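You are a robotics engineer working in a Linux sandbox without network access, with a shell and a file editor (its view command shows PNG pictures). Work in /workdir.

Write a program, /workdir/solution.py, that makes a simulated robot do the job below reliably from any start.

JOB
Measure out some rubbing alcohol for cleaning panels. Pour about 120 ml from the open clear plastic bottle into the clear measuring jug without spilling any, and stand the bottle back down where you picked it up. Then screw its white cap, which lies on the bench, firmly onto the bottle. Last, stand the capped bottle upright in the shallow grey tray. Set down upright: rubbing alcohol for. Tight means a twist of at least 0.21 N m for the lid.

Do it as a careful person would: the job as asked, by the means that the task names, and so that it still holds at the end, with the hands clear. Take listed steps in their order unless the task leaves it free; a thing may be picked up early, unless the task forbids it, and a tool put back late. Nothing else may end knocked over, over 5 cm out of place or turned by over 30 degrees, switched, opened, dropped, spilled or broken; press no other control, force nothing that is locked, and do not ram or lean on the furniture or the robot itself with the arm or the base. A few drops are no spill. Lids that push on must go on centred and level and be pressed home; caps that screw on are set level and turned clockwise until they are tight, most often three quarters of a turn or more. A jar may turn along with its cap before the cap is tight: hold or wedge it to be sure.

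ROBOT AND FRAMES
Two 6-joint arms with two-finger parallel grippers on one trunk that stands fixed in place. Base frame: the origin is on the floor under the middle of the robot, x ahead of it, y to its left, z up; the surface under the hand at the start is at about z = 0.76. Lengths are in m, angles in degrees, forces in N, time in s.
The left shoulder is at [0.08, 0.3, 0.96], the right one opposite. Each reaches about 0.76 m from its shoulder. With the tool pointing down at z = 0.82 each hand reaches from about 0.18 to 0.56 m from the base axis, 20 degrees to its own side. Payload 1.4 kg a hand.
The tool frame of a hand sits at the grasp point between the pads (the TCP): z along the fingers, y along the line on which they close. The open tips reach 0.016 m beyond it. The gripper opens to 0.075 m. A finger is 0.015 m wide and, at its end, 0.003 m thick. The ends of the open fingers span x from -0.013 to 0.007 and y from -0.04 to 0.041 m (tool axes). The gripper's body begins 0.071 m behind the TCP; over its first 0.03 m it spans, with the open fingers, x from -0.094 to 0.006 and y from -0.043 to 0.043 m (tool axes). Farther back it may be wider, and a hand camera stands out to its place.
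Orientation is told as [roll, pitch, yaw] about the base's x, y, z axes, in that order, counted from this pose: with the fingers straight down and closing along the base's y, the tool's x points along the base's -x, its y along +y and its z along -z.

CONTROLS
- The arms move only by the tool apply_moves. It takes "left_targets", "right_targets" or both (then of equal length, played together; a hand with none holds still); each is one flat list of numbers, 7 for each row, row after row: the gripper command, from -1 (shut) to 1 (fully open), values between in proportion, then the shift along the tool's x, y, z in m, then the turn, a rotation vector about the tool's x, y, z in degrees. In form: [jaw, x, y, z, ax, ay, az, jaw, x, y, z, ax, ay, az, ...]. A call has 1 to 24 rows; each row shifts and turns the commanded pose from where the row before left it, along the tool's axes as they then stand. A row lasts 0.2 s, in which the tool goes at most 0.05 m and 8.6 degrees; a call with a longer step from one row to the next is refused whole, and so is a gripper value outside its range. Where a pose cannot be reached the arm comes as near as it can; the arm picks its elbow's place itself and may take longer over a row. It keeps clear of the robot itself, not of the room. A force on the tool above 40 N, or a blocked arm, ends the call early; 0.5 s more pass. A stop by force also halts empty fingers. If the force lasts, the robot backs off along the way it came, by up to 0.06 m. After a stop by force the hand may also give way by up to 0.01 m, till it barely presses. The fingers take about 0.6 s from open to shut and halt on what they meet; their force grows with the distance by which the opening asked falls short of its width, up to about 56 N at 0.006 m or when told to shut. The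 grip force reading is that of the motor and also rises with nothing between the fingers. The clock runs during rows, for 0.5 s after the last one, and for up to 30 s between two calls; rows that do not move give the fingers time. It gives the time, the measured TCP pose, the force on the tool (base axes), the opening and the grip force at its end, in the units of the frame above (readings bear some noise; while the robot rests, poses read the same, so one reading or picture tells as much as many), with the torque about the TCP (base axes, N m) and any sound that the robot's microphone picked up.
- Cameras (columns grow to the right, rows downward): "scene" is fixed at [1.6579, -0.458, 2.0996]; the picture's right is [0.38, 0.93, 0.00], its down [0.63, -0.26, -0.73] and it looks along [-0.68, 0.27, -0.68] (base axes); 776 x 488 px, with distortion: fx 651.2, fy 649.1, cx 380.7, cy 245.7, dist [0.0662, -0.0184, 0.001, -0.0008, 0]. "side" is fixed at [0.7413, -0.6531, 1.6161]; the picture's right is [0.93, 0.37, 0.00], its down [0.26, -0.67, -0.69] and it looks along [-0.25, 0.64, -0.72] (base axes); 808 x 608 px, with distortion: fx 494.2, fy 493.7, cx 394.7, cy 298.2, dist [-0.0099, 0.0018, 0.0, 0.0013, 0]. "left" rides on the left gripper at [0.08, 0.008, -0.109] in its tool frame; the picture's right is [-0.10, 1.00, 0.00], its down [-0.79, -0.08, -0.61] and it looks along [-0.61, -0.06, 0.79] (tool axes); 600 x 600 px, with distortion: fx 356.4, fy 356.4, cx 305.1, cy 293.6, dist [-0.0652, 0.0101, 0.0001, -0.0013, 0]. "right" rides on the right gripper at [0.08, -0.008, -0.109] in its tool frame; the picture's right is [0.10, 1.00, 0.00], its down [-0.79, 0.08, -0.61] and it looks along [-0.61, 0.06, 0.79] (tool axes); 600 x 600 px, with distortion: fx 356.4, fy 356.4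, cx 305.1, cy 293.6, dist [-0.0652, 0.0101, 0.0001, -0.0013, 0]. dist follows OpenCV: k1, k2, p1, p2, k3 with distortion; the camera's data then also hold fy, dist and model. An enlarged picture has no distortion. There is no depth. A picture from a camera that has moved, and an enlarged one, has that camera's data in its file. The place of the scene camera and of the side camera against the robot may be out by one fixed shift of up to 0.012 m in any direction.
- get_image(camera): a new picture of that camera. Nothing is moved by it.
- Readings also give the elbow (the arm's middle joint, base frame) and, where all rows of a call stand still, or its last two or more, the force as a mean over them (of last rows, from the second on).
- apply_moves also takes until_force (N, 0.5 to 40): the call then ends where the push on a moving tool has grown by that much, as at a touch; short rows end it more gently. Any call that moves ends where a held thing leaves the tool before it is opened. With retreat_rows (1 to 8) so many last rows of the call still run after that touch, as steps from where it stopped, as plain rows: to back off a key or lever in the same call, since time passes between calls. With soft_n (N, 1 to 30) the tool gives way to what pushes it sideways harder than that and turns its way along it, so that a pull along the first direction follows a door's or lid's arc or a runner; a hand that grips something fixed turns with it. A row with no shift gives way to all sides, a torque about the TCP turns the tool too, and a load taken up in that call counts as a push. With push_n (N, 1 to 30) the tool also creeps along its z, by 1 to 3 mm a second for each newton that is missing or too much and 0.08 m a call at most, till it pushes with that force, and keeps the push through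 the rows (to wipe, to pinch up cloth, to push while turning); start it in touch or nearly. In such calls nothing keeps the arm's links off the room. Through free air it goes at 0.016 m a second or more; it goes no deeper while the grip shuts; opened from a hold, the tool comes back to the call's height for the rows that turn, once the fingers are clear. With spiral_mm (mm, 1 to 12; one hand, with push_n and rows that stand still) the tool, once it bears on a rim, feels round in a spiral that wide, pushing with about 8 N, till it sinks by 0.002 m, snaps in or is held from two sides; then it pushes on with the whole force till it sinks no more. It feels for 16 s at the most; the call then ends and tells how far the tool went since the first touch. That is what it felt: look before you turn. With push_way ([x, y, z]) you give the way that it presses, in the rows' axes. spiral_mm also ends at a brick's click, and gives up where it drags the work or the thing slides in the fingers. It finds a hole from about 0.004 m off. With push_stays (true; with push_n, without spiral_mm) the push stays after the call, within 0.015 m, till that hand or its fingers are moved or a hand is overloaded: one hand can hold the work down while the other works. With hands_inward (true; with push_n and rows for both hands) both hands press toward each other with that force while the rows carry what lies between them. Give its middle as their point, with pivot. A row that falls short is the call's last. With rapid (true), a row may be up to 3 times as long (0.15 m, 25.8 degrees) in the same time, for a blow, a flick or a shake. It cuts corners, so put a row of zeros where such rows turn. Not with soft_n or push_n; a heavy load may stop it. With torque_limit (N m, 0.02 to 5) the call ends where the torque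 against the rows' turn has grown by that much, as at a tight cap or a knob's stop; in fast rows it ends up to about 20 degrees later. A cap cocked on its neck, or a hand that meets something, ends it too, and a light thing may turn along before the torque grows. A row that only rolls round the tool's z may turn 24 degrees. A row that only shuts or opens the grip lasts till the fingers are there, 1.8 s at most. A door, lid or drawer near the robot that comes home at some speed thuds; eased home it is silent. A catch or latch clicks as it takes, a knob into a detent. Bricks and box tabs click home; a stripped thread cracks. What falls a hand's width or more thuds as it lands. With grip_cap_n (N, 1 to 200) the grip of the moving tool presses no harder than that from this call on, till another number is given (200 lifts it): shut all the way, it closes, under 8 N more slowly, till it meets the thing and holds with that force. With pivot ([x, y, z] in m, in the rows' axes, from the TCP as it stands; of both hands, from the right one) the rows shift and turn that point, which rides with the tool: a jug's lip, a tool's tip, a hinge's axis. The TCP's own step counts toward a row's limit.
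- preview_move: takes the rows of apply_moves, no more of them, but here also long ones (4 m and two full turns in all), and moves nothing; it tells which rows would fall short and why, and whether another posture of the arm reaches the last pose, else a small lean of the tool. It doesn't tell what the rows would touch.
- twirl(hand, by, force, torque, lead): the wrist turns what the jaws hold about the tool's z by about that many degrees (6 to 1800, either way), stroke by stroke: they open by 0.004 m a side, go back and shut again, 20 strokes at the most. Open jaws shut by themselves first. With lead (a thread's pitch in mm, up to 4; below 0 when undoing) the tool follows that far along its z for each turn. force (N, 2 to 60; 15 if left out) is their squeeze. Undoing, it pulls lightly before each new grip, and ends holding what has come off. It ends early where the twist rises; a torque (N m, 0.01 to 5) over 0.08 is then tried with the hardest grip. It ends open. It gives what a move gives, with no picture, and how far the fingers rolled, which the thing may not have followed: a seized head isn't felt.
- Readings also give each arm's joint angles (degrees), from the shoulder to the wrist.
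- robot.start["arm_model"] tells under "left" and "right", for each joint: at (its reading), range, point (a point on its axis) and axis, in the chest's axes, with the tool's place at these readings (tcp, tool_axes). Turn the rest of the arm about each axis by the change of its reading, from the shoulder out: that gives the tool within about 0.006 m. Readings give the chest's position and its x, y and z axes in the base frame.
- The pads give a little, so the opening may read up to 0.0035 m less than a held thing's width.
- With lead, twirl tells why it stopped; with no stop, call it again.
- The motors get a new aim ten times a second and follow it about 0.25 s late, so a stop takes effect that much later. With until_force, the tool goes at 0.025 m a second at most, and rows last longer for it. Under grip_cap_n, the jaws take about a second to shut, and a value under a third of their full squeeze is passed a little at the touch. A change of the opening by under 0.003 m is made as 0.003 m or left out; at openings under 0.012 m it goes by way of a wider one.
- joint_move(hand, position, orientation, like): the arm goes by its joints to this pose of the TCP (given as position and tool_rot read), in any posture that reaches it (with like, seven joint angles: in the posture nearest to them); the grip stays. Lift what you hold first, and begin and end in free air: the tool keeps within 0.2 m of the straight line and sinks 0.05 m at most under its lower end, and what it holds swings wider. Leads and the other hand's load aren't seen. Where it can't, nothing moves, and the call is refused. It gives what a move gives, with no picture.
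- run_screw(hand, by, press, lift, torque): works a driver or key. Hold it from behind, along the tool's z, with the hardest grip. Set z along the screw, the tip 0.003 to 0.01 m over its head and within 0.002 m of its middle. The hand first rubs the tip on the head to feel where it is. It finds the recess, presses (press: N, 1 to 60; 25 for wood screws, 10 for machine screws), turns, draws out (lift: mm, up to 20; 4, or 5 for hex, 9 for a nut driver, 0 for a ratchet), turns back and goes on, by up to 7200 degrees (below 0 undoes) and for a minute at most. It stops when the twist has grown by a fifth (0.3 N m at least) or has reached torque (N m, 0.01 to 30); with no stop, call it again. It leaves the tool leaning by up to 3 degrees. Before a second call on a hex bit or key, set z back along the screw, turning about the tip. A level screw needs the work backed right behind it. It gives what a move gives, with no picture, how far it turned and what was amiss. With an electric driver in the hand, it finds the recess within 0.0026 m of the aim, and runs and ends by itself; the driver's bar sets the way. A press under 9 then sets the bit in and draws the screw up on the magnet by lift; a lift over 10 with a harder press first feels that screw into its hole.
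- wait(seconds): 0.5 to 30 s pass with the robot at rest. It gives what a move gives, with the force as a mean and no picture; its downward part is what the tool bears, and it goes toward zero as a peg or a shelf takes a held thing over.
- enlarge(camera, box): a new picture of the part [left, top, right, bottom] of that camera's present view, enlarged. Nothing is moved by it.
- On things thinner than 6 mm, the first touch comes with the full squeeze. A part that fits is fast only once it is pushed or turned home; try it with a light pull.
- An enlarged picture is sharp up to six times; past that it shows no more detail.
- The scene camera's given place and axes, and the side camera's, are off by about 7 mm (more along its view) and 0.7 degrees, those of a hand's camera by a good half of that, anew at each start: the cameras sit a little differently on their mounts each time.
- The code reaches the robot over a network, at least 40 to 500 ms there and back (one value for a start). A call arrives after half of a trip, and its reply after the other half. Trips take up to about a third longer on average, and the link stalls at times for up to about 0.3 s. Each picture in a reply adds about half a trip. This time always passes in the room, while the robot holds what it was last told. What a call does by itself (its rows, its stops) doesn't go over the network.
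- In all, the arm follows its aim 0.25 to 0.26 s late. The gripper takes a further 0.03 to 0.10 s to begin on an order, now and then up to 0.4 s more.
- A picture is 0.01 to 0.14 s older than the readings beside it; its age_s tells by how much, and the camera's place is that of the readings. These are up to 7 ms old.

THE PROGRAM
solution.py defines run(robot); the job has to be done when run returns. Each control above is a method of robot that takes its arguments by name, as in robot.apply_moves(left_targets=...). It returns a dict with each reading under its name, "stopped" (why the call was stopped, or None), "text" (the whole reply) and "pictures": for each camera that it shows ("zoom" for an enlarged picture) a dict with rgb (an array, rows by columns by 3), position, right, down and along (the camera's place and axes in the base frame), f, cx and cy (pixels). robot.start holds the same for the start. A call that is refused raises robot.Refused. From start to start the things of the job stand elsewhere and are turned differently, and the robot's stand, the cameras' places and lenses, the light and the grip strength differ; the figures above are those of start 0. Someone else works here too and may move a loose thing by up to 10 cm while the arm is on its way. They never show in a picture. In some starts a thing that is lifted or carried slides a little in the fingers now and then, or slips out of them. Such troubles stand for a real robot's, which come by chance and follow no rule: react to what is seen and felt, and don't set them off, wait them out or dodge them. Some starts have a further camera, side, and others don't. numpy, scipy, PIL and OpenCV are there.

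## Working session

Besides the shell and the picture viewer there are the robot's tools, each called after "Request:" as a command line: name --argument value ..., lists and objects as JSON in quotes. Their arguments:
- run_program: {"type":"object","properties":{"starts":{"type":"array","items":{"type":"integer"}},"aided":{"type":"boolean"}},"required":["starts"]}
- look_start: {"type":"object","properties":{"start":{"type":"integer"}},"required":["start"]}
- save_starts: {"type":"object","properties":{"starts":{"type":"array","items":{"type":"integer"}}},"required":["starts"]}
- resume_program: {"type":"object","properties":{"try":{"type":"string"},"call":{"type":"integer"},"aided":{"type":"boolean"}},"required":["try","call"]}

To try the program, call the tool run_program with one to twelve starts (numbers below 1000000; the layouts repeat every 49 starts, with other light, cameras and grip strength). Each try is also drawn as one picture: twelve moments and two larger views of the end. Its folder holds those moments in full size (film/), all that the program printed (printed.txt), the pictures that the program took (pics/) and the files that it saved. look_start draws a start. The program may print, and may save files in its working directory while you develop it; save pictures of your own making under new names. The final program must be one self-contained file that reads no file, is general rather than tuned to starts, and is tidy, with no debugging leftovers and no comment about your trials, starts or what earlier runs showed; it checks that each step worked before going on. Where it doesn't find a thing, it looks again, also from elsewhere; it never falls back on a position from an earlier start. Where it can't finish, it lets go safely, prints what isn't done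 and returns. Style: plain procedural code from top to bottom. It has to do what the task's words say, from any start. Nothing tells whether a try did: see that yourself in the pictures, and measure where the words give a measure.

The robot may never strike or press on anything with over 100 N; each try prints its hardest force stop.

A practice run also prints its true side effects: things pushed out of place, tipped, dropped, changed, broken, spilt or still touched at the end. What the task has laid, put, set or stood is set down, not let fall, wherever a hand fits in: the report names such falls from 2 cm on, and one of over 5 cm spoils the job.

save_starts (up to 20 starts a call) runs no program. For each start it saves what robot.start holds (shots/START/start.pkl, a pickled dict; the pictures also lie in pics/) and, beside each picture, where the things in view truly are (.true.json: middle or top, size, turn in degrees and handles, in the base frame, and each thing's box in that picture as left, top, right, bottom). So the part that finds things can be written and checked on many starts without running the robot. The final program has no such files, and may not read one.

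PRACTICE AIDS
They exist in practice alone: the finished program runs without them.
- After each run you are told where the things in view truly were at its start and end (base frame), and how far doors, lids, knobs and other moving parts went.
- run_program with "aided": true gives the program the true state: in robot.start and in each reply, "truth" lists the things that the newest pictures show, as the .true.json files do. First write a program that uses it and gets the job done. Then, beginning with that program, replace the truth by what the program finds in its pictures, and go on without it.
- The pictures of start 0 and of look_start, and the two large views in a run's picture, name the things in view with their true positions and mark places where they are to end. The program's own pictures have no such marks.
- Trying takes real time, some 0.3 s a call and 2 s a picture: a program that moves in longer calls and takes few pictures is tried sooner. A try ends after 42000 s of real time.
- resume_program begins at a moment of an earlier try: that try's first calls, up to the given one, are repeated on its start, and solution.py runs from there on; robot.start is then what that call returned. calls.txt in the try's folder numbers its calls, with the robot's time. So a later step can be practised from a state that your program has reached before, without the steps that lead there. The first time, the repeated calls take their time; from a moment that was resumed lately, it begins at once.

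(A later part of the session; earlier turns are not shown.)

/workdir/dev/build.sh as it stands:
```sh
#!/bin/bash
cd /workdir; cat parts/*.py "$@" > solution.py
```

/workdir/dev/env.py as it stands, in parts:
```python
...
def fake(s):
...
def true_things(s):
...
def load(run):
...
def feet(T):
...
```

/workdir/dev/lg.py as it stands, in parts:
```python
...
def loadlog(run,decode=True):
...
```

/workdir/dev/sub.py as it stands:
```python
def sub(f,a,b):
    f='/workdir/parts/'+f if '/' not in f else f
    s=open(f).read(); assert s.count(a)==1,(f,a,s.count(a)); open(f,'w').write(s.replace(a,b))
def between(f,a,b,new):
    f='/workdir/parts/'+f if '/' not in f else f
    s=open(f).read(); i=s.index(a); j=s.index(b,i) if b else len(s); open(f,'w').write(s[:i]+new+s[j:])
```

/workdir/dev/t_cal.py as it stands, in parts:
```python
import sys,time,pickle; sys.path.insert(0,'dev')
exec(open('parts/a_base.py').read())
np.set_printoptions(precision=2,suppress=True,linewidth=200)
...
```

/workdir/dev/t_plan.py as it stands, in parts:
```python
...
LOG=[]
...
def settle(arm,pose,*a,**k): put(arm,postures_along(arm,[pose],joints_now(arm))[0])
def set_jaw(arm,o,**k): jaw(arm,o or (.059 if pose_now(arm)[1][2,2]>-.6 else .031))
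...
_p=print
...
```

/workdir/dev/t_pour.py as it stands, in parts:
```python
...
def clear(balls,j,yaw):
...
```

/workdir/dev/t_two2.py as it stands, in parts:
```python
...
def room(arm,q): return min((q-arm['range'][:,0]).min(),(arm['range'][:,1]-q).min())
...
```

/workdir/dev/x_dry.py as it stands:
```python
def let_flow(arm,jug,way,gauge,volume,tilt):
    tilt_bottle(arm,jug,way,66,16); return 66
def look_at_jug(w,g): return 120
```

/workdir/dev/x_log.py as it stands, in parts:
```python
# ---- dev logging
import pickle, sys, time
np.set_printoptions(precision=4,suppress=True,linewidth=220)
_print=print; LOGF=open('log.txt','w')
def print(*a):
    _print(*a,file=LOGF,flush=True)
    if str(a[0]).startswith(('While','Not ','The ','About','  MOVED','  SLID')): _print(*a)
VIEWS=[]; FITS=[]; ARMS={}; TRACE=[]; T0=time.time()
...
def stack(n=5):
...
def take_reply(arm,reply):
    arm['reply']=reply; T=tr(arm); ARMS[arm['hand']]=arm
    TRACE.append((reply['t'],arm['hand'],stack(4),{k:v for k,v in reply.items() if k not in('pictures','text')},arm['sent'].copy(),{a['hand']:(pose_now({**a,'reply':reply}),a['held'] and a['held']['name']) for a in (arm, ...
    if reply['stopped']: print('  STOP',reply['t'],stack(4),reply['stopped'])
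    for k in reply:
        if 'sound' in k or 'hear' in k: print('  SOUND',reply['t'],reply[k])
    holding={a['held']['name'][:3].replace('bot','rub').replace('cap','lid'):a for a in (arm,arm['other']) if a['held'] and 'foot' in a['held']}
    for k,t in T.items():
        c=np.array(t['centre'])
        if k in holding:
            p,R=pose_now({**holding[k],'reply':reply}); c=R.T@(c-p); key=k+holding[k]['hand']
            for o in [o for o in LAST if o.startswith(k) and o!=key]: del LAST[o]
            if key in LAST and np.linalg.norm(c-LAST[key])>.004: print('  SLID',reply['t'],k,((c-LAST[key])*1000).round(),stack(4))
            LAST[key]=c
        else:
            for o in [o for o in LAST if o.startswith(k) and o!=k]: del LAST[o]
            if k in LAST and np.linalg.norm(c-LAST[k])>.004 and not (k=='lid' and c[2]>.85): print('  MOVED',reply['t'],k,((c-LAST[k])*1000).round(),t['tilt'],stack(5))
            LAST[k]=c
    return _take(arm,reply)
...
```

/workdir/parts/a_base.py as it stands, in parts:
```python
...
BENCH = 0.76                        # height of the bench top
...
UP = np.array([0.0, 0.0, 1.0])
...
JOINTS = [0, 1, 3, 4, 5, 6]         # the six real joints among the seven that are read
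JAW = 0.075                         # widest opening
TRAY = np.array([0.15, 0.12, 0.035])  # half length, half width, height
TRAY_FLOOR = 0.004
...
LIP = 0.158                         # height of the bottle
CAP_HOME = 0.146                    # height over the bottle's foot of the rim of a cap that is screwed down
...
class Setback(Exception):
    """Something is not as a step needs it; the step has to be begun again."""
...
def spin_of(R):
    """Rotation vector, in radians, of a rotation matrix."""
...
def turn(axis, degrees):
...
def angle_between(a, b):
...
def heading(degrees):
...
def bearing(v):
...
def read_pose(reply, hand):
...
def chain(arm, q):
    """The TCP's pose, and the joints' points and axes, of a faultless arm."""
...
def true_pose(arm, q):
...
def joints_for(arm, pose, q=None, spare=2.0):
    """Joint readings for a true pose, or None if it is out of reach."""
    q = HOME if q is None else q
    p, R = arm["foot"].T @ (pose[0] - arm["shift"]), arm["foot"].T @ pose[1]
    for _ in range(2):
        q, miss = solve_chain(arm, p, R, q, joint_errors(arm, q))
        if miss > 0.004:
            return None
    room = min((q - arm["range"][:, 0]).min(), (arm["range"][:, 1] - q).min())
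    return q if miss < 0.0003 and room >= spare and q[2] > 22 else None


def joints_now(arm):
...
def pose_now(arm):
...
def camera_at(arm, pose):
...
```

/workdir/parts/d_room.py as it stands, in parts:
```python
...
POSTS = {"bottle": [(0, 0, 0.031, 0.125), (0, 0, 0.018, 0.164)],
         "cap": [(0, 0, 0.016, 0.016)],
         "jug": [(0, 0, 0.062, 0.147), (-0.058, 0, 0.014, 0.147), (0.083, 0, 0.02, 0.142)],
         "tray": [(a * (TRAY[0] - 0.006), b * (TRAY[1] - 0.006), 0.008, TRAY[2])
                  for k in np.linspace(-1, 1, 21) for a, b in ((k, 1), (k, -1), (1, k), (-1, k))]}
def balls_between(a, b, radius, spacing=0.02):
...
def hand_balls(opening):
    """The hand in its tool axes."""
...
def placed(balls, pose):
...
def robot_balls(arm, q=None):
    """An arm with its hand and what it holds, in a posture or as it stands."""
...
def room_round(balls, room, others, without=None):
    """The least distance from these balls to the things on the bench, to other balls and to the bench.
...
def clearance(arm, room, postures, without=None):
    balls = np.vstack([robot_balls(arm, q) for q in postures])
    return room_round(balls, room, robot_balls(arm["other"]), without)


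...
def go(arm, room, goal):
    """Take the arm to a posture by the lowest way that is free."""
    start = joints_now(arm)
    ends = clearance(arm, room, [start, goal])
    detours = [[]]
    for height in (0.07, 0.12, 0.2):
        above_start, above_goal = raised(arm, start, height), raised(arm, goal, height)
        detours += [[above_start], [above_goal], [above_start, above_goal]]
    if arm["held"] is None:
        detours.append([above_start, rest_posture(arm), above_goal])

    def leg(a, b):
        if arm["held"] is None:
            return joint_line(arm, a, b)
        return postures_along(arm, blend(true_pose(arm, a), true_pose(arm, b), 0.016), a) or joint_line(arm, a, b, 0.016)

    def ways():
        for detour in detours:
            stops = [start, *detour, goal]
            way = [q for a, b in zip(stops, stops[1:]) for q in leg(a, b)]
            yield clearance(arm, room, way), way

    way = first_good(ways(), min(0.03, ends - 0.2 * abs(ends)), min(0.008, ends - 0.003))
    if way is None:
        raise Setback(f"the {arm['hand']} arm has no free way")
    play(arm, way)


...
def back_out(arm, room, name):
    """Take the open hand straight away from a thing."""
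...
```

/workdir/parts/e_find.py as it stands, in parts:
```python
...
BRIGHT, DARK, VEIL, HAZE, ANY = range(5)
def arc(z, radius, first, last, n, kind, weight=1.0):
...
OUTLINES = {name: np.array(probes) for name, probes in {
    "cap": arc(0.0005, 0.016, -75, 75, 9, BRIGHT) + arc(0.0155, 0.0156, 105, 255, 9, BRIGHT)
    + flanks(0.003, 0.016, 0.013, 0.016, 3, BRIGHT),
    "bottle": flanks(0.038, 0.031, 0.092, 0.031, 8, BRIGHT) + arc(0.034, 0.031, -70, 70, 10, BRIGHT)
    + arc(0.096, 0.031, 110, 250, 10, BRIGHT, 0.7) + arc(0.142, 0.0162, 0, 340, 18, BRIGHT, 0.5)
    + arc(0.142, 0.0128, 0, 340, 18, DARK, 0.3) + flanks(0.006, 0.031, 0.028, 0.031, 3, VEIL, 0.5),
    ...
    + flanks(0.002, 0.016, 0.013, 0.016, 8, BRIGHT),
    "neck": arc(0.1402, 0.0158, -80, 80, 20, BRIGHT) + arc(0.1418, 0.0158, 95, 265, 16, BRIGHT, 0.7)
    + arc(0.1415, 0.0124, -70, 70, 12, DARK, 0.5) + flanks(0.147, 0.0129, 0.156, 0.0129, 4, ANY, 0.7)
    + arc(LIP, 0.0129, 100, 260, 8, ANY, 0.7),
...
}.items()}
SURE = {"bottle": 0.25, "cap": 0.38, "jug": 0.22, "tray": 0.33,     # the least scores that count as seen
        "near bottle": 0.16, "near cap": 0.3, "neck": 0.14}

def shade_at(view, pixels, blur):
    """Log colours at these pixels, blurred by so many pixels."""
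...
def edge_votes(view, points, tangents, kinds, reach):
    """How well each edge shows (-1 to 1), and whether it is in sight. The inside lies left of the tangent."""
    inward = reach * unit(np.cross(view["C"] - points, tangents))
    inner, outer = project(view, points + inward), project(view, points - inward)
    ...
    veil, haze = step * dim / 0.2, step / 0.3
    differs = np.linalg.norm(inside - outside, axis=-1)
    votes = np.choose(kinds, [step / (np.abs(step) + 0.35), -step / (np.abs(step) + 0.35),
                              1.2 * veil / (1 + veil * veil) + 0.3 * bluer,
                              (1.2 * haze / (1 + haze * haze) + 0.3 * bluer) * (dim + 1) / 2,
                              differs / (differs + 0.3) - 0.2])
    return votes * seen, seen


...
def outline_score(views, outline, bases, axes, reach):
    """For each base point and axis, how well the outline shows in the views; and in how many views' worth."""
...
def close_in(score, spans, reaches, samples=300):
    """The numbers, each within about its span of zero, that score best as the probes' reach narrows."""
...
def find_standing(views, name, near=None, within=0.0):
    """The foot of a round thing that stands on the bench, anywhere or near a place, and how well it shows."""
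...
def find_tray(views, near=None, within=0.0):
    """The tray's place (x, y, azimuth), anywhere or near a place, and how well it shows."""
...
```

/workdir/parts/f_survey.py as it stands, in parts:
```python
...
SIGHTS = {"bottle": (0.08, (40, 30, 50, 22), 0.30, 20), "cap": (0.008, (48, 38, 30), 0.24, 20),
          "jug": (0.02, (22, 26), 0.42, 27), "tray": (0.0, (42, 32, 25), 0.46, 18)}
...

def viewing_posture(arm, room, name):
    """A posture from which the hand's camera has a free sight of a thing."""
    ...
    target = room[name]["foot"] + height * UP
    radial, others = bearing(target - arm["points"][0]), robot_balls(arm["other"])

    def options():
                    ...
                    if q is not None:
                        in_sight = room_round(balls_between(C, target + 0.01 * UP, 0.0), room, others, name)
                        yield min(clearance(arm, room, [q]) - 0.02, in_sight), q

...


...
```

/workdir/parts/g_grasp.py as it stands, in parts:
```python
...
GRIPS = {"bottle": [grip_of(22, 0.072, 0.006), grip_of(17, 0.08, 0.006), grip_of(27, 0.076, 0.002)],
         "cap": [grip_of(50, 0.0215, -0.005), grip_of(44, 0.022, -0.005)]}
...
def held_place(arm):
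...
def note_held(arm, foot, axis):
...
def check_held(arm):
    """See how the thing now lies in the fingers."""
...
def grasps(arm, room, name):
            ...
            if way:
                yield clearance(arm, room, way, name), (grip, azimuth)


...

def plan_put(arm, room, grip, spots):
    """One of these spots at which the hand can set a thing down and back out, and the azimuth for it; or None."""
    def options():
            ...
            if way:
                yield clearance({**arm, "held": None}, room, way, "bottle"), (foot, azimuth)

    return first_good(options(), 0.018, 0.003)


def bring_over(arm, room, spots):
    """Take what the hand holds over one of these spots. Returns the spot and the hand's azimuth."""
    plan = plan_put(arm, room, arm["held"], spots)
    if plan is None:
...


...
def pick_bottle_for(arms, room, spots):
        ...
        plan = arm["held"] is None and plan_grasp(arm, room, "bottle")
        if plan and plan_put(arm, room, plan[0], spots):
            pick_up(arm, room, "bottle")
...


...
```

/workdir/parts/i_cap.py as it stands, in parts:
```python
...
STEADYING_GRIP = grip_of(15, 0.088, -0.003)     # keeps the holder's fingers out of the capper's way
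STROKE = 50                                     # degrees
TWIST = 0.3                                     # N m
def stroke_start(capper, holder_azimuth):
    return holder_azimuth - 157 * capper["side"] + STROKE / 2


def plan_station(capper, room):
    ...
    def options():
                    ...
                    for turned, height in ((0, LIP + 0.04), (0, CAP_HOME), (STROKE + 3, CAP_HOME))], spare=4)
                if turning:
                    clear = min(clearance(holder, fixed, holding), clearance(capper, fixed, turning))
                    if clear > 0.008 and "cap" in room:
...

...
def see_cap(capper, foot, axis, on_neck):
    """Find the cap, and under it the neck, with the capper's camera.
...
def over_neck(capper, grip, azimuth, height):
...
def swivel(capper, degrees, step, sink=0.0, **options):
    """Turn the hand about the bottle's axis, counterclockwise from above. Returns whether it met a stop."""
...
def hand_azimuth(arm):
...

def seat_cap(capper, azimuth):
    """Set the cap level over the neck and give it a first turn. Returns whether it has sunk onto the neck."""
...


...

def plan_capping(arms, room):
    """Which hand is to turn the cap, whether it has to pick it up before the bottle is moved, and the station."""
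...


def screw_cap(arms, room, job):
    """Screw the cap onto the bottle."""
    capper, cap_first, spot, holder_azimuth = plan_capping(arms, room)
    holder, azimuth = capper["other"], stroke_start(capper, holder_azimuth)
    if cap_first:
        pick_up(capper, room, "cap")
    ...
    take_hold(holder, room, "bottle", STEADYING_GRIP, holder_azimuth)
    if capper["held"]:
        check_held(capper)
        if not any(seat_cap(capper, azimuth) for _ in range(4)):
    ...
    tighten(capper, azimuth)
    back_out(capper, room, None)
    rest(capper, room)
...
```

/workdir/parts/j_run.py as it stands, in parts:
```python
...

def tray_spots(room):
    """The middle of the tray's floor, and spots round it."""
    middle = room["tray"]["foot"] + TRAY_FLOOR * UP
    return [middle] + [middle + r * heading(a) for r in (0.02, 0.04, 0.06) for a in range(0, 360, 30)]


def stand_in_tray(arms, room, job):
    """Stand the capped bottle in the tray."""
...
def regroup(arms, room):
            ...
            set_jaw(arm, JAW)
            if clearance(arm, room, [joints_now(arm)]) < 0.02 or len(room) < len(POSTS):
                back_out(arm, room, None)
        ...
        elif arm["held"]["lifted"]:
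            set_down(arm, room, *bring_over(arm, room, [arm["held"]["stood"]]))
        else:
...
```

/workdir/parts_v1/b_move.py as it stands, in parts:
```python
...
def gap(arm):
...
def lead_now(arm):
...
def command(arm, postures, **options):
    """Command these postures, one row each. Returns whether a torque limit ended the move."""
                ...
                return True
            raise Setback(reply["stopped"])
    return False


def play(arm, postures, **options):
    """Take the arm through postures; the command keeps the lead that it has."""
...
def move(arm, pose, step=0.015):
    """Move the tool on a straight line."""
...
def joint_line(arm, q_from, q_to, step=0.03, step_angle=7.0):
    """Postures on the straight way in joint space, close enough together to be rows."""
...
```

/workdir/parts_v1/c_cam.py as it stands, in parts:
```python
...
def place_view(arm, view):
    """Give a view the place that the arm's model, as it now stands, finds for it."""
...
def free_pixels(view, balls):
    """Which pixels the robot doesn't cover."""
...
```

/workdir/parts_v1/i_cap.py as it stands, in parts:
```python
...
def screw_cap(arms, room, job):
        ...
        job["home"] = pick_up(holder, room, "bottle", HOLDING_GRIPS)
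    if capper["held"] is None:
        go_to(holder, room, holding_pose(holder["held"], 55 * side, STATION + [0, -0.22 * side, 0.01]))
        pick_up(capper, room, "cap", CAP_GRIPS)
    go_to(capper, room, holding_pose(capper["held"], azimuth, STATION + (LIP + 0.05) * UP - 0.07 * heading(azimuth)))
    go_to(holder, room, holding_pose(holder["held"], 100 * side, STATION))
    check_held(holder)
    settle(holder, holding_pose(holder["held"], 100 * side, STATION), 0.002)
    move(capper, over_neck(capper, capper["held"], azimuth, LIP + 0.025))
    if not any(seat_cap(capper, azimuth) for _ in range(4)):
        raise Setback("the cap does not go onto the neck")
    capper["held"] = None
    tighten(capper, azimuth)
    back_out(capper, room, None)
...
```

```bash
cd /workdir && cat > /tmp/a.py <<'E'
exec(open('/workdir/dev/env.py').read())
O=pickle.load(open('runs/021_start0/prev.pkl','rb')); L,R=fake(0)
bad=[o for o in O if 'every' not in o[5]]; good=[o for o in O if 'every' in o[5]]
print('bad q3',np.sort([o[1][2] for o in bad]).round())
print('good q3 top',np.sort([o[1][2] for o in good]).round()[-25:])
for o in sorted(bad,key=lambda o:o[1][2])[:6]: print(o[0],o[1].round(),o[2].round(2),o[5][40:120])
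for run in ('019_start109','019_start113','019_start116'):
    V,F,T,A=pickle.load(open(f'runs/{run}/log.pkl','rb')); m=[]
    for a in A.values(): a.setdefault('at',a.get('home'))
    for t,h,st,r,sent,poses in T:
        if t>625 and '116' in run: continue
        q=np.array(r[h+'_joint angles'])[JOINTS]; p,Rr=chain(A[h],sent)[:2]; p2,R2=read_pose(r,h)
        m.append([*abs(sent-q),np.linalg.norm(p-p2)*1000,np.degrees(np.linalg.norm(spin_of(Rr@R2.T))),q[2]])
    print(np.max(m,0).round(1),np.percentile(m,97,axis=0).round(1))
E
python3 /tmp/a.py
```

```text
bad q3 [122. 135. 139. 147. 148. 150. 152. 152. 155. 157. 159. 159. 160. 161. 163. 163. 163. 164. 165. 167. 168. 170. 171. 171. 172. 173.]
good q3 top [164. 164. 164. 165. 166. 166. 166. 166. 166. 167. 167. 167. 167. 167. 168. 169. 169. 169. 170. 171. 171. 171. 172. 172. 173.]
right [ 73.  41. 122. -16. 157.  56.] [0.31 0.03 0.78] 7: the arm would meet the robot's body; short by 0.007 m and 1.0 degrees; no cle
right [ 54.  22. 135. -19.  96.  43.] [0.29 0.03 0.79] 6: the arm would meet the robot's body; short by 0.026 m and 2.0 degrees; no cle
right [ 58.  18. 139.   3. 128.  60.] [ 0.29 -0.08  0.79] 5: the arm would meet the robot's body; short by 0.052 m and 8.0 degrees; no cle
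left [ 47.  15. 147. -16. 113.  32.] [0.31 0.1  0.78] : the arm would meet the robot's body; short by 0.013 m and 1.0 degrees; no clea
right [ 69.   6. 148. -25. 132.  19.] [ 0.28 -0.02  0.86] 6: the arm would meet the robot's body; short by 0.042 m and 6.0 degrees; no cle
left [-53. -47. 150.  35.  20.  -9.] [0.27 0.32 1.01] : the arm would meet the robot's body; short by 0.01 m and 4.0 degrees; no clear
[  1.    3.2   4.7   7.2   2.2   2.2  83.6  13.2 116.4] [  0.6   2.2   3.8   2.3   1.4   1.   47.5   5.8 104. ]
[  0.8   1.5   1.5   2.2   1.8   0.9  29.1   4.5 140.8] [  0.4   1.3   1.1   1.5   1.5   0.7  16.6   2.9 130.2]
[  0.7   1.8   1.3   2.5   1.7   1.2  31.3   4.7 167.9] [  0.5   1.2   1.    1.7   1.4   0.7  14.4   2.9 161. ]
```

```bash
cd /workdir && cat > /tmp/a.py <<'E'
exec(open('/workdir/dev/env.py').read())
O=pickle.load(open('runs/021_start0/prev.pkl','rb')); L,R=fake(0)
print(L['points'])
rows=[]
for o in O:
    arm=L if o[0]=='left' else R; p,Rr,pts,ax=chain(arm,o[1]); C=p+Rr@[.087,0,-.119]
    ua=balls_between(pts[1],pts[2],0)[:,:3]; base=balls_between(pts[0]-.03*UP,pts[1],0)[:,:3]
    B=placed(hand_balls(.075),(p,Rr))
    rows.append([('every' not in o[5]),*C*[1,arm['side'],1],np.hypot(*C[:2]),(cdist(B[:,:3],ua).min(1)-B[:,3]).min(),(cdist(B[:,:3],base).min(1)-B[:,3]).min(),o[1][2]])
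rows=np.array(rows)
print(rows[rows[:,0]==1][:,1:].round(3))
g=rows[rows[:,0]==0]; print(g[np.argsort(g[:,1])[:14],1:].round(3)); print(np.sort(g[:,5])[:8],np.sort(g[:,6])[:8])
E
python3 /tmp/a.py
```

```text
[[0.0599 0.3    0.9191]
 [0.0799 0.2999 0.96  ]
 [0.1965 0.2995 1.1968]
 [0.4411 0.2986 1.1352]
 [0.4809 0.2985 1.0613]
 [0.4416 0.2984 1.0259]]
[[  0.143   0.051   0.819   0.152   0.212   0.224 138.669]
 [  0.17    0.117   0.82    0.206   0.194   0.199 147.138]
 [  0.153   0.202   0.843   0.253   0.108   0.108 168.355]
 [  0.15    0.38    0.854   0.409   0.101   0.099 165.03 ]
 [  0.128   0.283   0.851   0.311   0.077   0.056 171.633]
 [  0.094   0.085   0.836   0.127   0.169   0.17  152.303]
 [  0.091   0.123   0.838   0.153   0.128   0.128 154.632]
 [  0.14    0.123   0.791   0.186   0.127   0.128 171.166]
 [  0.173   0.101   0.848   0.201   0.162   0.166 159.537]
 [  0.159   0.03    0.824   0.162   0.15    0.158 163.725]
 [  0.179   0.167   0.797   0.245   0.125   0.125 156.623]
 [  0.167   0.132   0.771   0.213   0.151   0.151 162.554]
 [  0.166  -0.05    0.743   0.173   0.273   0.316 122.029]
 [  0.264   0.232   0.919   0.352   0.117   0.117 159.468]
 [  0.122   0.309   0.919   0.333   0.038   0.032 163.185]
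 [  0.093   0.168   0.835   0.192   0.098   0.098 166.55 ]
 [  0.237   0.25    0.789   0.344   0.136   0.136 160.905]
 [  0.124   0.322   0.974   0.345   0.033   0.033 150.237]
 [  0.096   0.159   0.842   0.186   0.126   0.126 162.635]
 [  0.162   0.19    0.843   0.25    0.102   0.102 152.288]
 [  0.18    0.139   0.824   0.227   0.147   0.147 158.59 ]
 [  0.135   0.283   0.847   0.313   0.091   0.065 169.568]
 [  0.154   0.22    0.907   0.269   0.055   0.055 172.775]
 [  0.161   0.024   0.839   0.162   0.231   0.253 135.411]
 [  0.142   0.079   0.844   0.163   0.199   0.206 148.099]
 [  0.079   0.112   0.776   0.137   0.13    0.13  171.231]]
[[  0.061   0.109   1.071   0.125   0.131   0.131 127.4  ]
 [  0.073   0.082   0.916   0.11    0.151   0.151 140.616]
 [  0.074   0.086   0.959   0.113   0.141   0.145 123.901]
 [  0.075   0.175   0.97    0.191   0.079   0.079 142.937]
 [  0.079   0.065   1.045   0.102   0.186   0.2   108.521]
 [  0.079   0.118   0.908   0.142   0.145   0.145 149.87 ]
 [  0.079   0.182   0.992   0.198   0.079   0.082 127.685]
 [  0.086   0.148   1.052   0.171   0.139   0.139 131.369]
 [  0.091   0.068   1.007   0.114   0.162   0.162 142.73 ]
 [  0.091   0.152   0.902   0.177   0.117   0.117 153.502]
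 [  0.092   0.099   0.907   0.135   0.154   0.154 137.18 ]
 [  0.096   0.102   0.903   0.14    0.137   0.137 159.808]
 [  0.096   0.171   1.004   0.196   0.096   0.098 127.396]
 [  0.098   0.186   0.935   0.211   0.077   0.077 159.183]]
[0.0438 0.0467 0.0477 0.0516 0.0542 0.0543 0.0607 0.0616] [0.0438 0.0467 0.0476 0.0477 0.0516 0.0542 0.056  0.0596]
```

```bash
cd /workdir && cat > /tmp/e.py <<'E'
exec(open('/workdir/dev/sub.py').read())
sub('a_base.py','''    room = min((q - arm["range"][:, 0]).min(), (arm["range"][:, 1] - q).min())
    return q if miss < 0.0003 and room >= spare and q[2] > 22 else None''','''    play = min(*(q - arm["range"][:, 0]), *(arm["range"][:, 1] - q), q[2] - ELBOW[0], ELBOW[1] - q[2])
    return q if miss < 0.0003 and play >= spare else None'''.replace('play','left'))
sub('a_base.py','JAW = 0.075 ','ELBOW = (20, 155)                   # the elbow is neither stretched nor folded beyond this\nJAW = 0.075 ')
sub('b_move.py','''            raise Setback(reply["stopped"])
    return False''','''            raise Setback(reply["stopped"])
        if np.abs(lead_now(arm)).max() > 7:
            command(arm, [joints_now(arm)])
            raise Setback(f"the {arm['hand']} arm does not get where it is sent")
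    return False''')
sub('d_room.py','''    return room_round(balls, room, robot_balls(arm["other"]), without)''','''    trunk = balls_between((0.09, -0.4, 0.81), (0.09, 0.4, 0.81), 0.06, 0.04)
    return room_round(balls, room, np.vstack([robot_balls(arm["other"]), trunk]), without)''')
sub('d_room.py','''    if way is None:
        raise Setback(f"the {arm['hand']} hand cannot back out")
    play(arm, way)''','''    if way:
        play(arm, way)''')
sub('e_find.py','''    differs = np.linalg.norm(inside - outside, axis=-1)
''','''    middle, beside = (inner + outer) / 2, (inner - outer)[..., ::-1] * [0.5, -0.5]
    across = np.linalg.norm(inside - outside, axis=-1)
    along = 1.5 * np.linalg.norm(shade_at(view, middle + beside, blur) - shade_at(view, middle - beside, blur), axis=-1)
''')
sub('e_find.py','differs / (differs + 0.3) - 0.2])','(across - along) / (across + along + 0.05)])')
sub('e_find.py','''arc(0.1402, 0.0158, -80, 80, 20, BRIGHT) + arc(0.1418, 0.0158, 95, 265, 16, BRIGHT, 0.7)
    + arc(0.1415, 0.0124, -70, 70, 12, DARK, 0.5)''','''arc(0.1402, 0.0158, -80, 80, 20, ANY) + arc(0.1418, 0.0158, 95, 265, 16, ANY, 0.7)
    + arc(0.1415, 0.0124, -70, 70, 12, ANY, 0.5)''')
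sub('e_find.py','"near bottle": 0.16, "near cap": 0.3, "neck": 0.14','"near bottle": 0.24, "near cap": 0.25, "neck": 0.22')
E
python3 /tmp/e.py; cat > dev/t_surv.py <<'E'
exec(open('/workdir/dev/t_neck.py').read())
def survey_sets(runs):
    for f in sorted(glob.glob('/workdir/runs/*/log.pkl')):
        run=f.split('/')[-2]
        if not run.startswith(runs): continue
        V,F,T,A=loadlog(run,False); W=[v for v in V if 'survey' in v['tag']][:8]
        for v in W:
            v['rgb']=cv2.imdecode(np.frombuffer(v['rgb'],np.uint8),1); v['free']=cv2.imdecode(np.frombuffer(v['free'],np.uint8),0)
        yield run,W,feet(true_things(int(run.split('start')[1])))
def best_false(views,name,truth):
    outline=OUTLINES[name]; spots=np.mgrid[0.26:0.80:0.009,-0.66:0.62:0.009].reshape(2,-1).T; spots=np.c_[spots,np.full(len(spots),BENCH)]
    sc=outline_score(views,outline[::2],spots,UP,.007)[0]; d=np.linalg.norm(spots-truth,axis=1); ct=sc[d<.012].max(); sc[d<.025]=-1; cf=sc.max(); out=[]
    for k in range(3):
        s=spots[sc.argmax()]; sc[np.linalg.norm(spots-s,axis=1)<.025]=-1
        x,score=close_in(lambda x,reach: outline_score(views,outline,s+x@np.eye(2,3),UP,reach)[0],[.009,.009],[.004,.003,.002,.002],100)
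        if np.linalg.norm(s+x@np.eye(2,3)-truth)>.015: out.append(score)
    return ct,cf,max(out or [0])
E
cat > /tmp/a.py <<'E'
exec(open('/workdir/dev/t_surv.py').read())
def sets():
    yield from survey_sets(('018','019'))
    yield '105',pickle.load(open('v/sv105.pkl','rb')),feet(true_things(105))
    for s in (4,10,11,22,31,35,40,46,56,57):
        L,R,V,extra=load(f'013_start{s}'); V=[v for v in V if v['tag'].startswith('cal')]
        for v in V:
            a=L if v['hand']=='left' else R; place_view(a,v); v['free']=free_pixels(v,np.vstack([placed(hand_balls(.075),true_pose(a,v['q']))]))
        yield s,V,feet(true_things(s))
for run,W,ft in sets():
    o=str(run)[-8:]+' %d'%len(W)
    for n in ('bottle','cap','jug'):
        f,sc=find_standing(W,n,ft[n],.01); o+=' | %.2f/%.2f  %.2f/%.2f'%(*best_false(W,n,ft[n])[:2],sc,best_false(W,n,ft[n])[2])
    p,sc=find_tray(W); print(o,'| tray %.2f %.0f'%(sc,1000*np.linalg.norm(p[:2]-ft['tray'][:2])),flush=True)
E
time python3 /tmp/a.py
```

```text
8_start0 8 | 0.36/0.18  0.39/0.10 | 0.56/0.44  0.54/0.31 | 0.43/0.24  0.35/0.13 | tray 0.49 1
8_start1 8 | 0.38/0.18  0.42/0.11 | 0.59/0.40  0.58/0.29 | 0.46/0.25  0.33/0.12 | tray 0.41 4
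start109 8 | 0.39/0.20  0.38/0.09 | 0.61/0.27  0.58/0.15 | 0.48/0.26  0.35/0.14 | tray 0.45 1
start113 8 | 0.37/0.19  0.40/0.10 | 0.56/0.47  0.45/0.28 | 0.43/0.25  0.30/0.11 | tray 0.43 5
start116 8 | 0.34/0.17  0.35/0.11 | 0.56/0.46  0.53/0.28 | 0.41/0.22  0.35/0.11 | tray 0.41 2
105 8 | 0.32/0.17  0.27/0.13 | 0.58/0.44  0.53/0.28 | 0.32/0.19  0.21/0.10 | tray 0.43 2
4 8 | 0.36/0.20  0.37/0.08 | 0.57/0.44  0.57/0.29 | 0.49/0.21  0.41/0.12 | tray 0.33 3
10 8 | 0.35/0.18  0.40/0.09 | 0.58/0.46  0.56/0.30 | 0.44/0.23  0.38/0.12 | tray 0.42 2
11 8 | 0.38/0.18  0.31/0.10 | 0.62/0.27  0.52/0.17 | 0.47/0.24  0.33/0.16 | tray 0.47 3
22 8 | 0.37/0.16  0.39/0.12 | 0.52/0.48  0.51/0.31 | 0.43/0.29  0.33/0.17 | tray 0.45 2
31 8 | 0.38/0.18  0.40/0.12 | 0.58/0.46  0.48/0.28 | 0.41/0.22  0.32/0.11 | tray 0.47 1
35 8 | 0.35/0.19  0.39/0.10 | 0.58/0.43  0.58/0.28 | 0.51/0.26  0.40/0.14 | tray 0.34 4
40 8 | 0.38/0.16  0.42/0.09 | 0.54/0.47  0.53/0.29 | 0.49/0.22  0.41/0.12 | tray 0.45 4
46 8 | 0.36/0.17  0.38/0.14 | 0.61/0.47  0.56/0.31 | 0.41/0.22  0.30/0.15 | tray 0.44 3
56 8 | 0.32/0.18  0.27/0.14 | 0.60/0.48  0.51/0.30 | 0.37/0.20  0.24/0.10 | tray 0.44 2
57 8 | 0.36/0.19  0.35/0.12 | 0.58/0.35  0.52/0.22 | 0.46/0.24  0.32/0.00 | tray 0.47 2
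real	2m39.825s
user	2m38.004s
sys	0m1.850s
```

```bash
cd /workdir && cat > /tmp/e.py <<'E'
exec(open('/workdir/dev/sub.py').read())
sub('e_find.py','{"bottle": 0.25, "cap": 0.38, "jug": 0.22, "tray": 0.33,','{"bottle": 0.2, "cap": 0.38, "jug": 0.17, "tray": 0.26,')
sub('f_survey.py','''def viewing_posture(arm, room, name):''','''def sight(arm, room, q, name, point):
    """By how much the line from the hand's camera to a point of a thing passes all else."""
    line = balls_between(camera_at(arm, true_pose(arm, q))[0], point, 0.0, 0.008)
    return room_round(line, room, robot_balls(arm["other"]), name)


def viewing_posture(arm, room, name):''')
sub('f_survey.py','''    radial, others = bearing(target - arm["points"][0]), robot_balls(arm["other"])
''','''    radial = bearing(target - arm["points"][0])
''')
sub('f_survey.py','''                        in_sight = room_round(balls_between(C, target + 0.01 * UP, 0.0), room, others, name)
                        yield min(clearance(arm, room, [q]) - 0.02, in_sight), q''','''                        yield min(clearance(arm, room, [q]) - 0.02, sight(arm, room, q, name, target + 0.015 * UP)), q''')
sub('g_grasp.py','''            if way:
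                yield clearance(arm, room, way, name), (grip, azimuth)''','''            if way and all(sight(arm, room, q, name, foot + SIGHTS[name][0] / 2 * UP) > 0 for q in way[:-1]):
                yield clearance(arm, room, way, name), (grip, azimuth)''')
sub('g_grasp.py','''def plan_put(arm, room, grip, spots):''','''def spots_round(middle):
    return [middle] + [middle + r * heading(a) for r in (0.02, 0.04, 0.06) for a in range(0, 360, 30)]


def plan_put(arm, room, name, grip, spots):''')
sub('g_grasp.py','''            if way:
                yield clearance({**arm, "held": None}, room, way, "bottle"), (foot, azimuth)''','''            if way:
                loaded = {**arm, "held": {**grip, "name": name}}
                yield min(clearance({**arm, "held": None}, room, way, name), clearance(loaded, room, way[1:2], name)), (foot, azimuth)''')
sub('g_grasp.py','plan = plan_put(arm, room, arm["held"], spots)','plan = plan_put(arm, room, arm["held"]["name"], arm["held"], spots)')
sub('g_grasp.py','plan_put(arm, room, plan[0], spots)','plan_put(arm, room, "bottle", plan[0], spots)')
between('j_run.py','def tray_spots','def stand_in_tray','''def tray_spots(room):
    return spots_round(room["tray"]["foot"] + TRAY_FLOOR * UP)


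''')
sub('j_run.py','''            if clearance(arm, room, [joints_now(arm)]) < 0.02 or len(room) < len(POSTS):''','''            if pose_now(arm)[0][2] < BENCH + 0.22:''')
sub('j_run.py','''bring_over(arm, room, [arm["held"]["stood"]])''','''bring_over(arm, room, spots_round(arm["held"]["stood"]))''')
E
python3 /tmp/e.py; cat dev/t_plan.py; cat dev/plan_all.sh
```

```text
exec(open('/workdir/dev/env.py').read())
def put(arm,q):
    p,R=chain(arm,q)[:2]; r=dict(arm['reply']); h=arm['hand']
    r[h+'_position']=p; r[h+'_tool_rot']=Rotation.from_matrix(R@TOOL_DOWN.T).as_euler('xyz',degrees=True); r[h+'_joint angles']=np.insert(q,2,0)
    arm['reply']=arm['other']['reply']=r; arm['sent']=q
def jaw(arm,g): arm['reply']=arm['other']['reply']={**arm['reply'],arm['hand']+'_finger_gap':g}
LOG=[]
def command(arm,way,**o):
    who=sys._getframe(2).f_code.co_name
    if who in('go','back_out'):
        c=clearance(arm,ROOM,way[1:] or way if isinstance(way,list) else way,'bottle' if who=='back_out' else None)
        t=max(angle_between(true_pose(arm,q)[1]@arm['held']['axis'],UP) for q in way) if arm['held'] else 0
        z=max((lambda P:(P[0]+P[1]@arm['held']['foot'])[2])(true_pose(arm,q)) for q in way)-BENCH if arm['held'] else 0
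        if c<.007 or t>8 or z>.08 and z<.17 and arm['held']['name']=='bottle': LOG.append('%s:%s/%.0f%s%s'%(arm['hand'][0],sys._getframe(3).f_code.co_name[:6],c*1000,'/t%.0f'%t if t>8 else '','/z%.0f'%(z*1e3) if z>.08 else ''))
    put(arm,way[-1]); return 'torque_limit' in o
def settle(arm,pose,*a,**k): put(arm,postures_along(arm,[pose],joints_now(arm))[0])
def set_jaw(arm,o,**k): jaw(arm,o or (.059 if pose_now(arm)[1][2,2]>-.6 else .031))
def see_near(arm,name,foot,axis,spans): return foot,axis
def still_there(*a): return True
def wait(*a): pass
def make_gauge(*a): pass
def let_flow(arm,jug,way,*a): tilt_bottle(arm,jug,way,105,20); return 100
def look_at_jug(*a): return 120
def see_cap(capper,foot,axis,on):
    if on: 
        c=clearance(capper,{},[joints_now(capper)]) if 0 else 0
    return foot,axis,0,.147
_ps=plan_station
def plan_station(c,room):
    t=time.time(); r=_ps(c,room); LOG.append('S%s %s'%(c['hand'][0]+'B'*('cap' not in room),r and '(%.2f,%.2f) d%.0f a%d'%(*r[0][:2],1000*np.linalg.norm(r[0]-room['bottle']['foot']),r[1]))+' %.0fs'%(time.time()-t)); return r
_th=take_hold
def take_hold(arm,room,name,grip,az):
    c=clearance(arm,room,grasp_postures(arm,name,grip,az,room[name]['foot'])[:-1],name)
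    LOG.append('[%s%s%s]'%(arm['hand'][0].upper(),name[0],' c%.0f'%(c*1000) if c<.012 else '')); _th(arm,room,name,grip,az)
_sd=set_down
def set_down(arm,room,foot,az):
    if foot[2]>BENCH+.001:
        LOG.append('T%.0f/%+.0f/c%.0f'%(1000*np.linalg.norm((foot-room['tray']['foot'])[:2]),az-bearing(foot-arm['points'][0]),1000*clearance(arm,room,[joints_for(arm,holding_pose(arm['held'],az,foot))])))
    _sd(arm,room,foot,az)
def mkroom(s):
    T=true_things(s); F=feet(T)
    return {n:{'foot':F[n],'azimuth':T[k]['yaw'] if n in('jug','tray') else 0} for n,k in (('bottle','rubb'),('cap','lid'),('jug','meas'),('tray','tray'))}
_p=print
def print(*a,**k): pass
def dry(s,room=None):
    global ROOM
    L,R=fake(0); ROOM=room=room or mkroom(s); LOG.clear(); t=time.time(); job={'loose':list(POSTS)}
    put(L,rest_posture(L)); put(R,rest_posture(R))
    try:
        for st in (pour,stand_back,screw_cap,stand_in_tray): st([L,R],room,job)
    except Exception as e:
        import traceback; LOG.append('!!!! %r %s'%(e,[f.name for f in traceback.extract_tb(e.__traceback__)][1:]))
    _p(s,' '.join(LOG),'%.0fs'%(time.time()-t),flush=True)
if __name__=='__main__':
    for s in (map(int,sys.argv[1:]) if sys.argv[1:] else range(49)): dry(s)
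cd /workdir; export OMP_NUM_THREADS=1 OPENBLAS_NUM_THREADS=1; (timeout 550 python3 dev/t_plan.py $(seq 0 2 48) > /tmp/p0 &  timeout 550 python3 dev/t_plan.py $(seq 1 2 48) > /tmp/p1; wait); sort -n /tmp/p0 /tmp/p1 | sed 's/\[[LR][bc]\] //g' | cut -c1-200
```

```bash
cd /workdir && cat > /tmp/e.py <<'E'
exec(open('/workdir/dev/sub.py').read())
sub('i_cap.py','''                if turning:
''','''                if turning and turning[-1][2] > 42 < turning[1][2]:
''')
sub('i_cap.py','STROKE = 50 ','STROKE = 45 ')
sub('i_cap.py','holder_azimuth - 157 * capper["side"]','holder_azimuth - 154 * capper["side"]')
between('i_cap.py','def seat_cap','def plan_capping','''def sits_level(capper, axis, height):
    return height < CAP_HOME + 0.005 and angle_between(axis, held_place(capper["other"])[1]) < 6


def seat_cap(capper, azimuth, job):
    """Set the cap level on the neck and give it a first turn. If it has not sunk onto the neck, take it off again."""
    held = capper["held"]
    for height in (0.02, 0.005, 0.005, 0.005, 0.005):
        settle(capper, over_neck(capper, held, azimuth, LIP + height), 0.0007)
        foot, axis, offset, _ = see_cap(capper, *held_place(capper), False)
        note_held(capper, foot, axis)
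        if height < 0.01 and offset < 0.0013:
            break
    for height in (LIP + 0.002, LIP - 0.001, LIP - 0.005, CAP_HOME):
        move(capper, over_neck(capper, held, azimuth, height), 0.002)
    capper["held"] = None
    job["loose"].remove("cap")
    swivel(capper, -STROKE, 3, 0.003, torque_limit=TWIST)
    p, R = pose_now(capper)
    _, axis, _, height = see_cap(capper, p + R @ held["foot"], R @ held["axis"], True)
    if not sits_level(capper, axis, height):
        swivel(capper, azimuth - hand_azimuth(capper), 5)
        move(capper, over_neck(capper, held, azimuth, LIP + 0.02), 0.004)
        capper["held"] = held
        job["loose"].append("cap")


def tighten(capper, azimuth):
    """Turn the cap clockwise, stroke by stroke, until it has stopped the hand twice running."""
    stops = 0
    for _ in range(20):
        command(capper, joint_line(capper, capper["sent"], capper["sent"] - 0.6 * lead_now(capper), 0.004, 1.0))
        set_jaw(capper, 0.05)
        swivel(capper, azimuth - hand_azimuth(capper), 7)
        foot, upright = held_place(capper["other"])
        _, axis, _, height = see_cap(capper, foot + (CAP_HOME + 0.001) * upright, upright, True)
        if stops == 2:
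            if sits_level(capper, axis, height):
                return
            raise Setback("the cap sits askew on the neck")
        settle(capper, over_neck(capper, GRIPS["cap"][0], azimuth, height), 0.0015)
        set_jaw(capper, 0, grip_cap_n=32)
        if abs(gap(capper) - 0.031) > 0.003:
            raise Setback("the fingers did not close on the cap")
        stops = stops + 1 if swivel(capper, -STROKE, 3, max(height - CAP_HOME, 0.0005), torque_limit=TWIST) else 0
    raise Setback("the cap does not get tight")


''')
between('i_cap.py','''    if capper["held"]:
        check_held(capper)''','    back_out(capper, room, None)','''    if capper["held"] is None:
        move(capper, over_neck(capper, grip, azimuth, LIP))
    else:
        check_held(capper)
    for _ in range(4):
        if capper["held"]:
            seat_cap(capper, azimuth, job)
    if capper["held"]:
        raise Setback("the cap does not go onto the neck")
    tighten(capper, azimuth)
    job["tight"] = True
''')
sub('i_cap.py','''    """Screw the cap onto the bottle."""
''','''    """Screw the cap onto the bottle."""
    if "tight" in job:
        return
''')
sub('/workdir/dev/t_plan.py',"    if who in('go','back_out'):","    if who=='swivel' or who=='follow' and sys._getframe(3).f_code.co_name=='swivel': ELB.append(min(q[2] for q in way))\n    if who in('go','back_out'):")
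sub('/workdir/dev/t_plan.py',"LOG=[]","LOG=[];ELB=[]")
sub('/workdir/dev/t_plan.py',"LOG.clear();","LOG.clear(); ELB.clear();")
sub('/workdir/dev/t_plan.py',"_p(s,' '.join(LOG),","_p(s,' '.join(LOG),'e%d'%min(ELB or [0]),")
E
python3 /tmp/e.py; bash dev/plan_all.sh | cut -c1-150
```

```text
0 Sl (0.47,0.12) d35 a110 1s T40/-30/c19 e96 11s
1 Sl (0.54,0.02) d85 a100 1s T40/+0/c19 e52 9s
2 Sl (0.40,-0.14) d139 a80 3s T40/+30/c19 e52 11s
3 Sl (0.46,0.08) d58 a110 2s T40/+30/c19 e96 11s
4 Sl (0.45,-0.10) d129 a90 3s T40/-10/c19 e55 12s
5 Sl (0.46,-0.10) d74 a90 1s T40/-30/c19 e50 9s
6 Sl (0.45,-0.06) d103 a80 1s T40/-50/c19 e56 11s
7 Sl (0.43,0.16) d0 a90 0s T40/+40/c19 e95 8s
8 Sl (0.48,-0.02) d94 a80 2s T40/+0/c19 e51 10s
9 Sl (0.49,0.15) d0 a90 0s T40/+50/c19 e77 8s
10 Sl None 13s SlB (0.49,-0.04) d94 a90 1s [Lc c7] l:rest/33/t16/z297 l:go_to/23/t15/z294 T40/+20/c19 e52 23s
11 Sl (0.53,0.06) d193 a90 2s T40/+0/c19 e51 11s
12 Sl (0.53,0.04) d188 a90 2s [Lc c9] T40/+0/c19 e48 10s
13 Sl (0.48,-0.06) d55 a90 1s T40/+0/c19 e52 9s
14 Sl (0.49,0.08) d50 a90 1s T40/+50/c19 e71 11s
15 Sl None 5s SlB (0.51,0.06) d22 a80 0s [Lc c12] l:rest/38/t16/z297 l:go_to/23/t15/z293 T40/+30/c19 e49 15s
16 Sl (0.49,0.15) d0 a90 0s T40/-40/c19 e74 9s
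17 Sl (0.50,0.06) d85 a100 1s [Rb c11] T40/-30/c19 e75 9s
18 Sl None 6s Sr (0.36,-0.10) d103 a-70 2s r:go_to/35/z120 T40/-40/c19 e98 17s
19 Sl (0.45,-0.10) d178 a90 1s T40/-10/c19 e54 9s
20 Sl (0.42,-0.12) d116 a80 1s T40/+20/c19 e53 11s
21 Sl (0.49,-0.04) d166 a90 2s T40/+0/c19 e56 9s
22 Sl (0.45,0.10) d75 a80 2s T40/-40/c19 e79 10s
23 Sl (0.52,-0.00) d34 a100 1s T40/-20/c19 e58 9s
24 Sl (0.48,-0.04) d48 a100 1s T40/-40/c18 e68 10s
25 Sl (0.48,0.06) d37 a70 1s [Rb c12] T40/+30/c19 e51 9s
26 Sl (0.43,-0.12) d108 a80 9s [Lc c11] T40/+20/c19 e46 19s
27 Sl (0.45,0.11) d0 a90 0s T40/+40/c19 e88 8s
28 Sl (0.48,0.10) d0 a90 0s T40/-40/c19 e77 9s
29 Sl (0.38,-0.11) d0 a90 0s T40/+0/c19 e77 7s
30 Sl (0.55,0.04) d169 a100 2s T40/-40/c19 e49 13s
31 Sl (0.54,0.08) d38 a90 1s T40/-30/c18 e47 9s
32 Sl (0.42,-0.10) d0 a90 0s T40/-10/c19 e66 8s
33 Sl (0.52,0.04) d143 a100 3s T40/+0/c18 e65 11s
34 Sl None 6s SlB (0.53,-0.00) d97 a100 1s l:rest/41/t10/z298 l:go_to/23/t10/z294 T40/+0/c18 e55 16s
35 Sl (0.45,0.08) d289 a80 9s T40/+30/c19 e78 19s
36 Sl (0.48,0.03) d0 a90 0s T40/-40/c19 e71 8s
37 Sl (0.48,-0.01) d0 a90 0s T40/+20/c18 e64 8s
38 Sl (0.52,0.06) d49 a90 1s T40/-40/c19 e57 10s
39 Sl (0.50,-0.02) d33 a90 1s T40/-40/c19 e53 10s
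40 [Lb c12] Sl (0.50,0.02) d28 a90 3s [Lc c9] T40/-30/c18 e61 12s
41 Sl (0.48,-0.06) d111 a90 2s [Lc c11] T40/+0/c19 e52 10s
42 Sl (0.52,0.14) d0 a90 0s T40/+40/c19 e63 8s
43 Sl (0.48,-0.04) d151 a90 1s T40/+0/c19 e56 9s
44 Sl (0.50,0.10) d0 a100 0s T40/+20/c19 e79 7s
45 Sl (0.48,0.02) d161 a90 1s T40/-30/c19 e68 10s
46 Sl (0.52,0.06) d44 a100 1s T40/-30/c19 e69 9s
47 Sl (0.53,0.02) d161 a100 2s T40/+0/c19 e57 9s
48 Sl (0.43,0.03) d0 a90 0s T40/+40/c19 e87 8s
```

```bash
cd /workdir && python3 - <<'E'
exec(open('/workdir/dev/sub.py').read())
sub('/workdir/dev/x_log.py',"    for k in reply:\n","    if 'short' in reply['text']: print('  SHORT',reply['t'],stack(4),[l for l in reply['text'].split(chr(10)) if 'short' in l][0][:200])\n    for k in reply:\n")
sub('/workdir/dev/x_log.py',"'  MOVED','  SLID'","'  MOVED','  SHORT'")
sub('/workdir/dev/x_log.py',"import pickle, sys, time\n","import pickle, sys, time\ncv2.setNumThreads(1)\n")
E
dev/build.sh dev/x_log.py dev/x_dry.py
```

```text
(no output)
```

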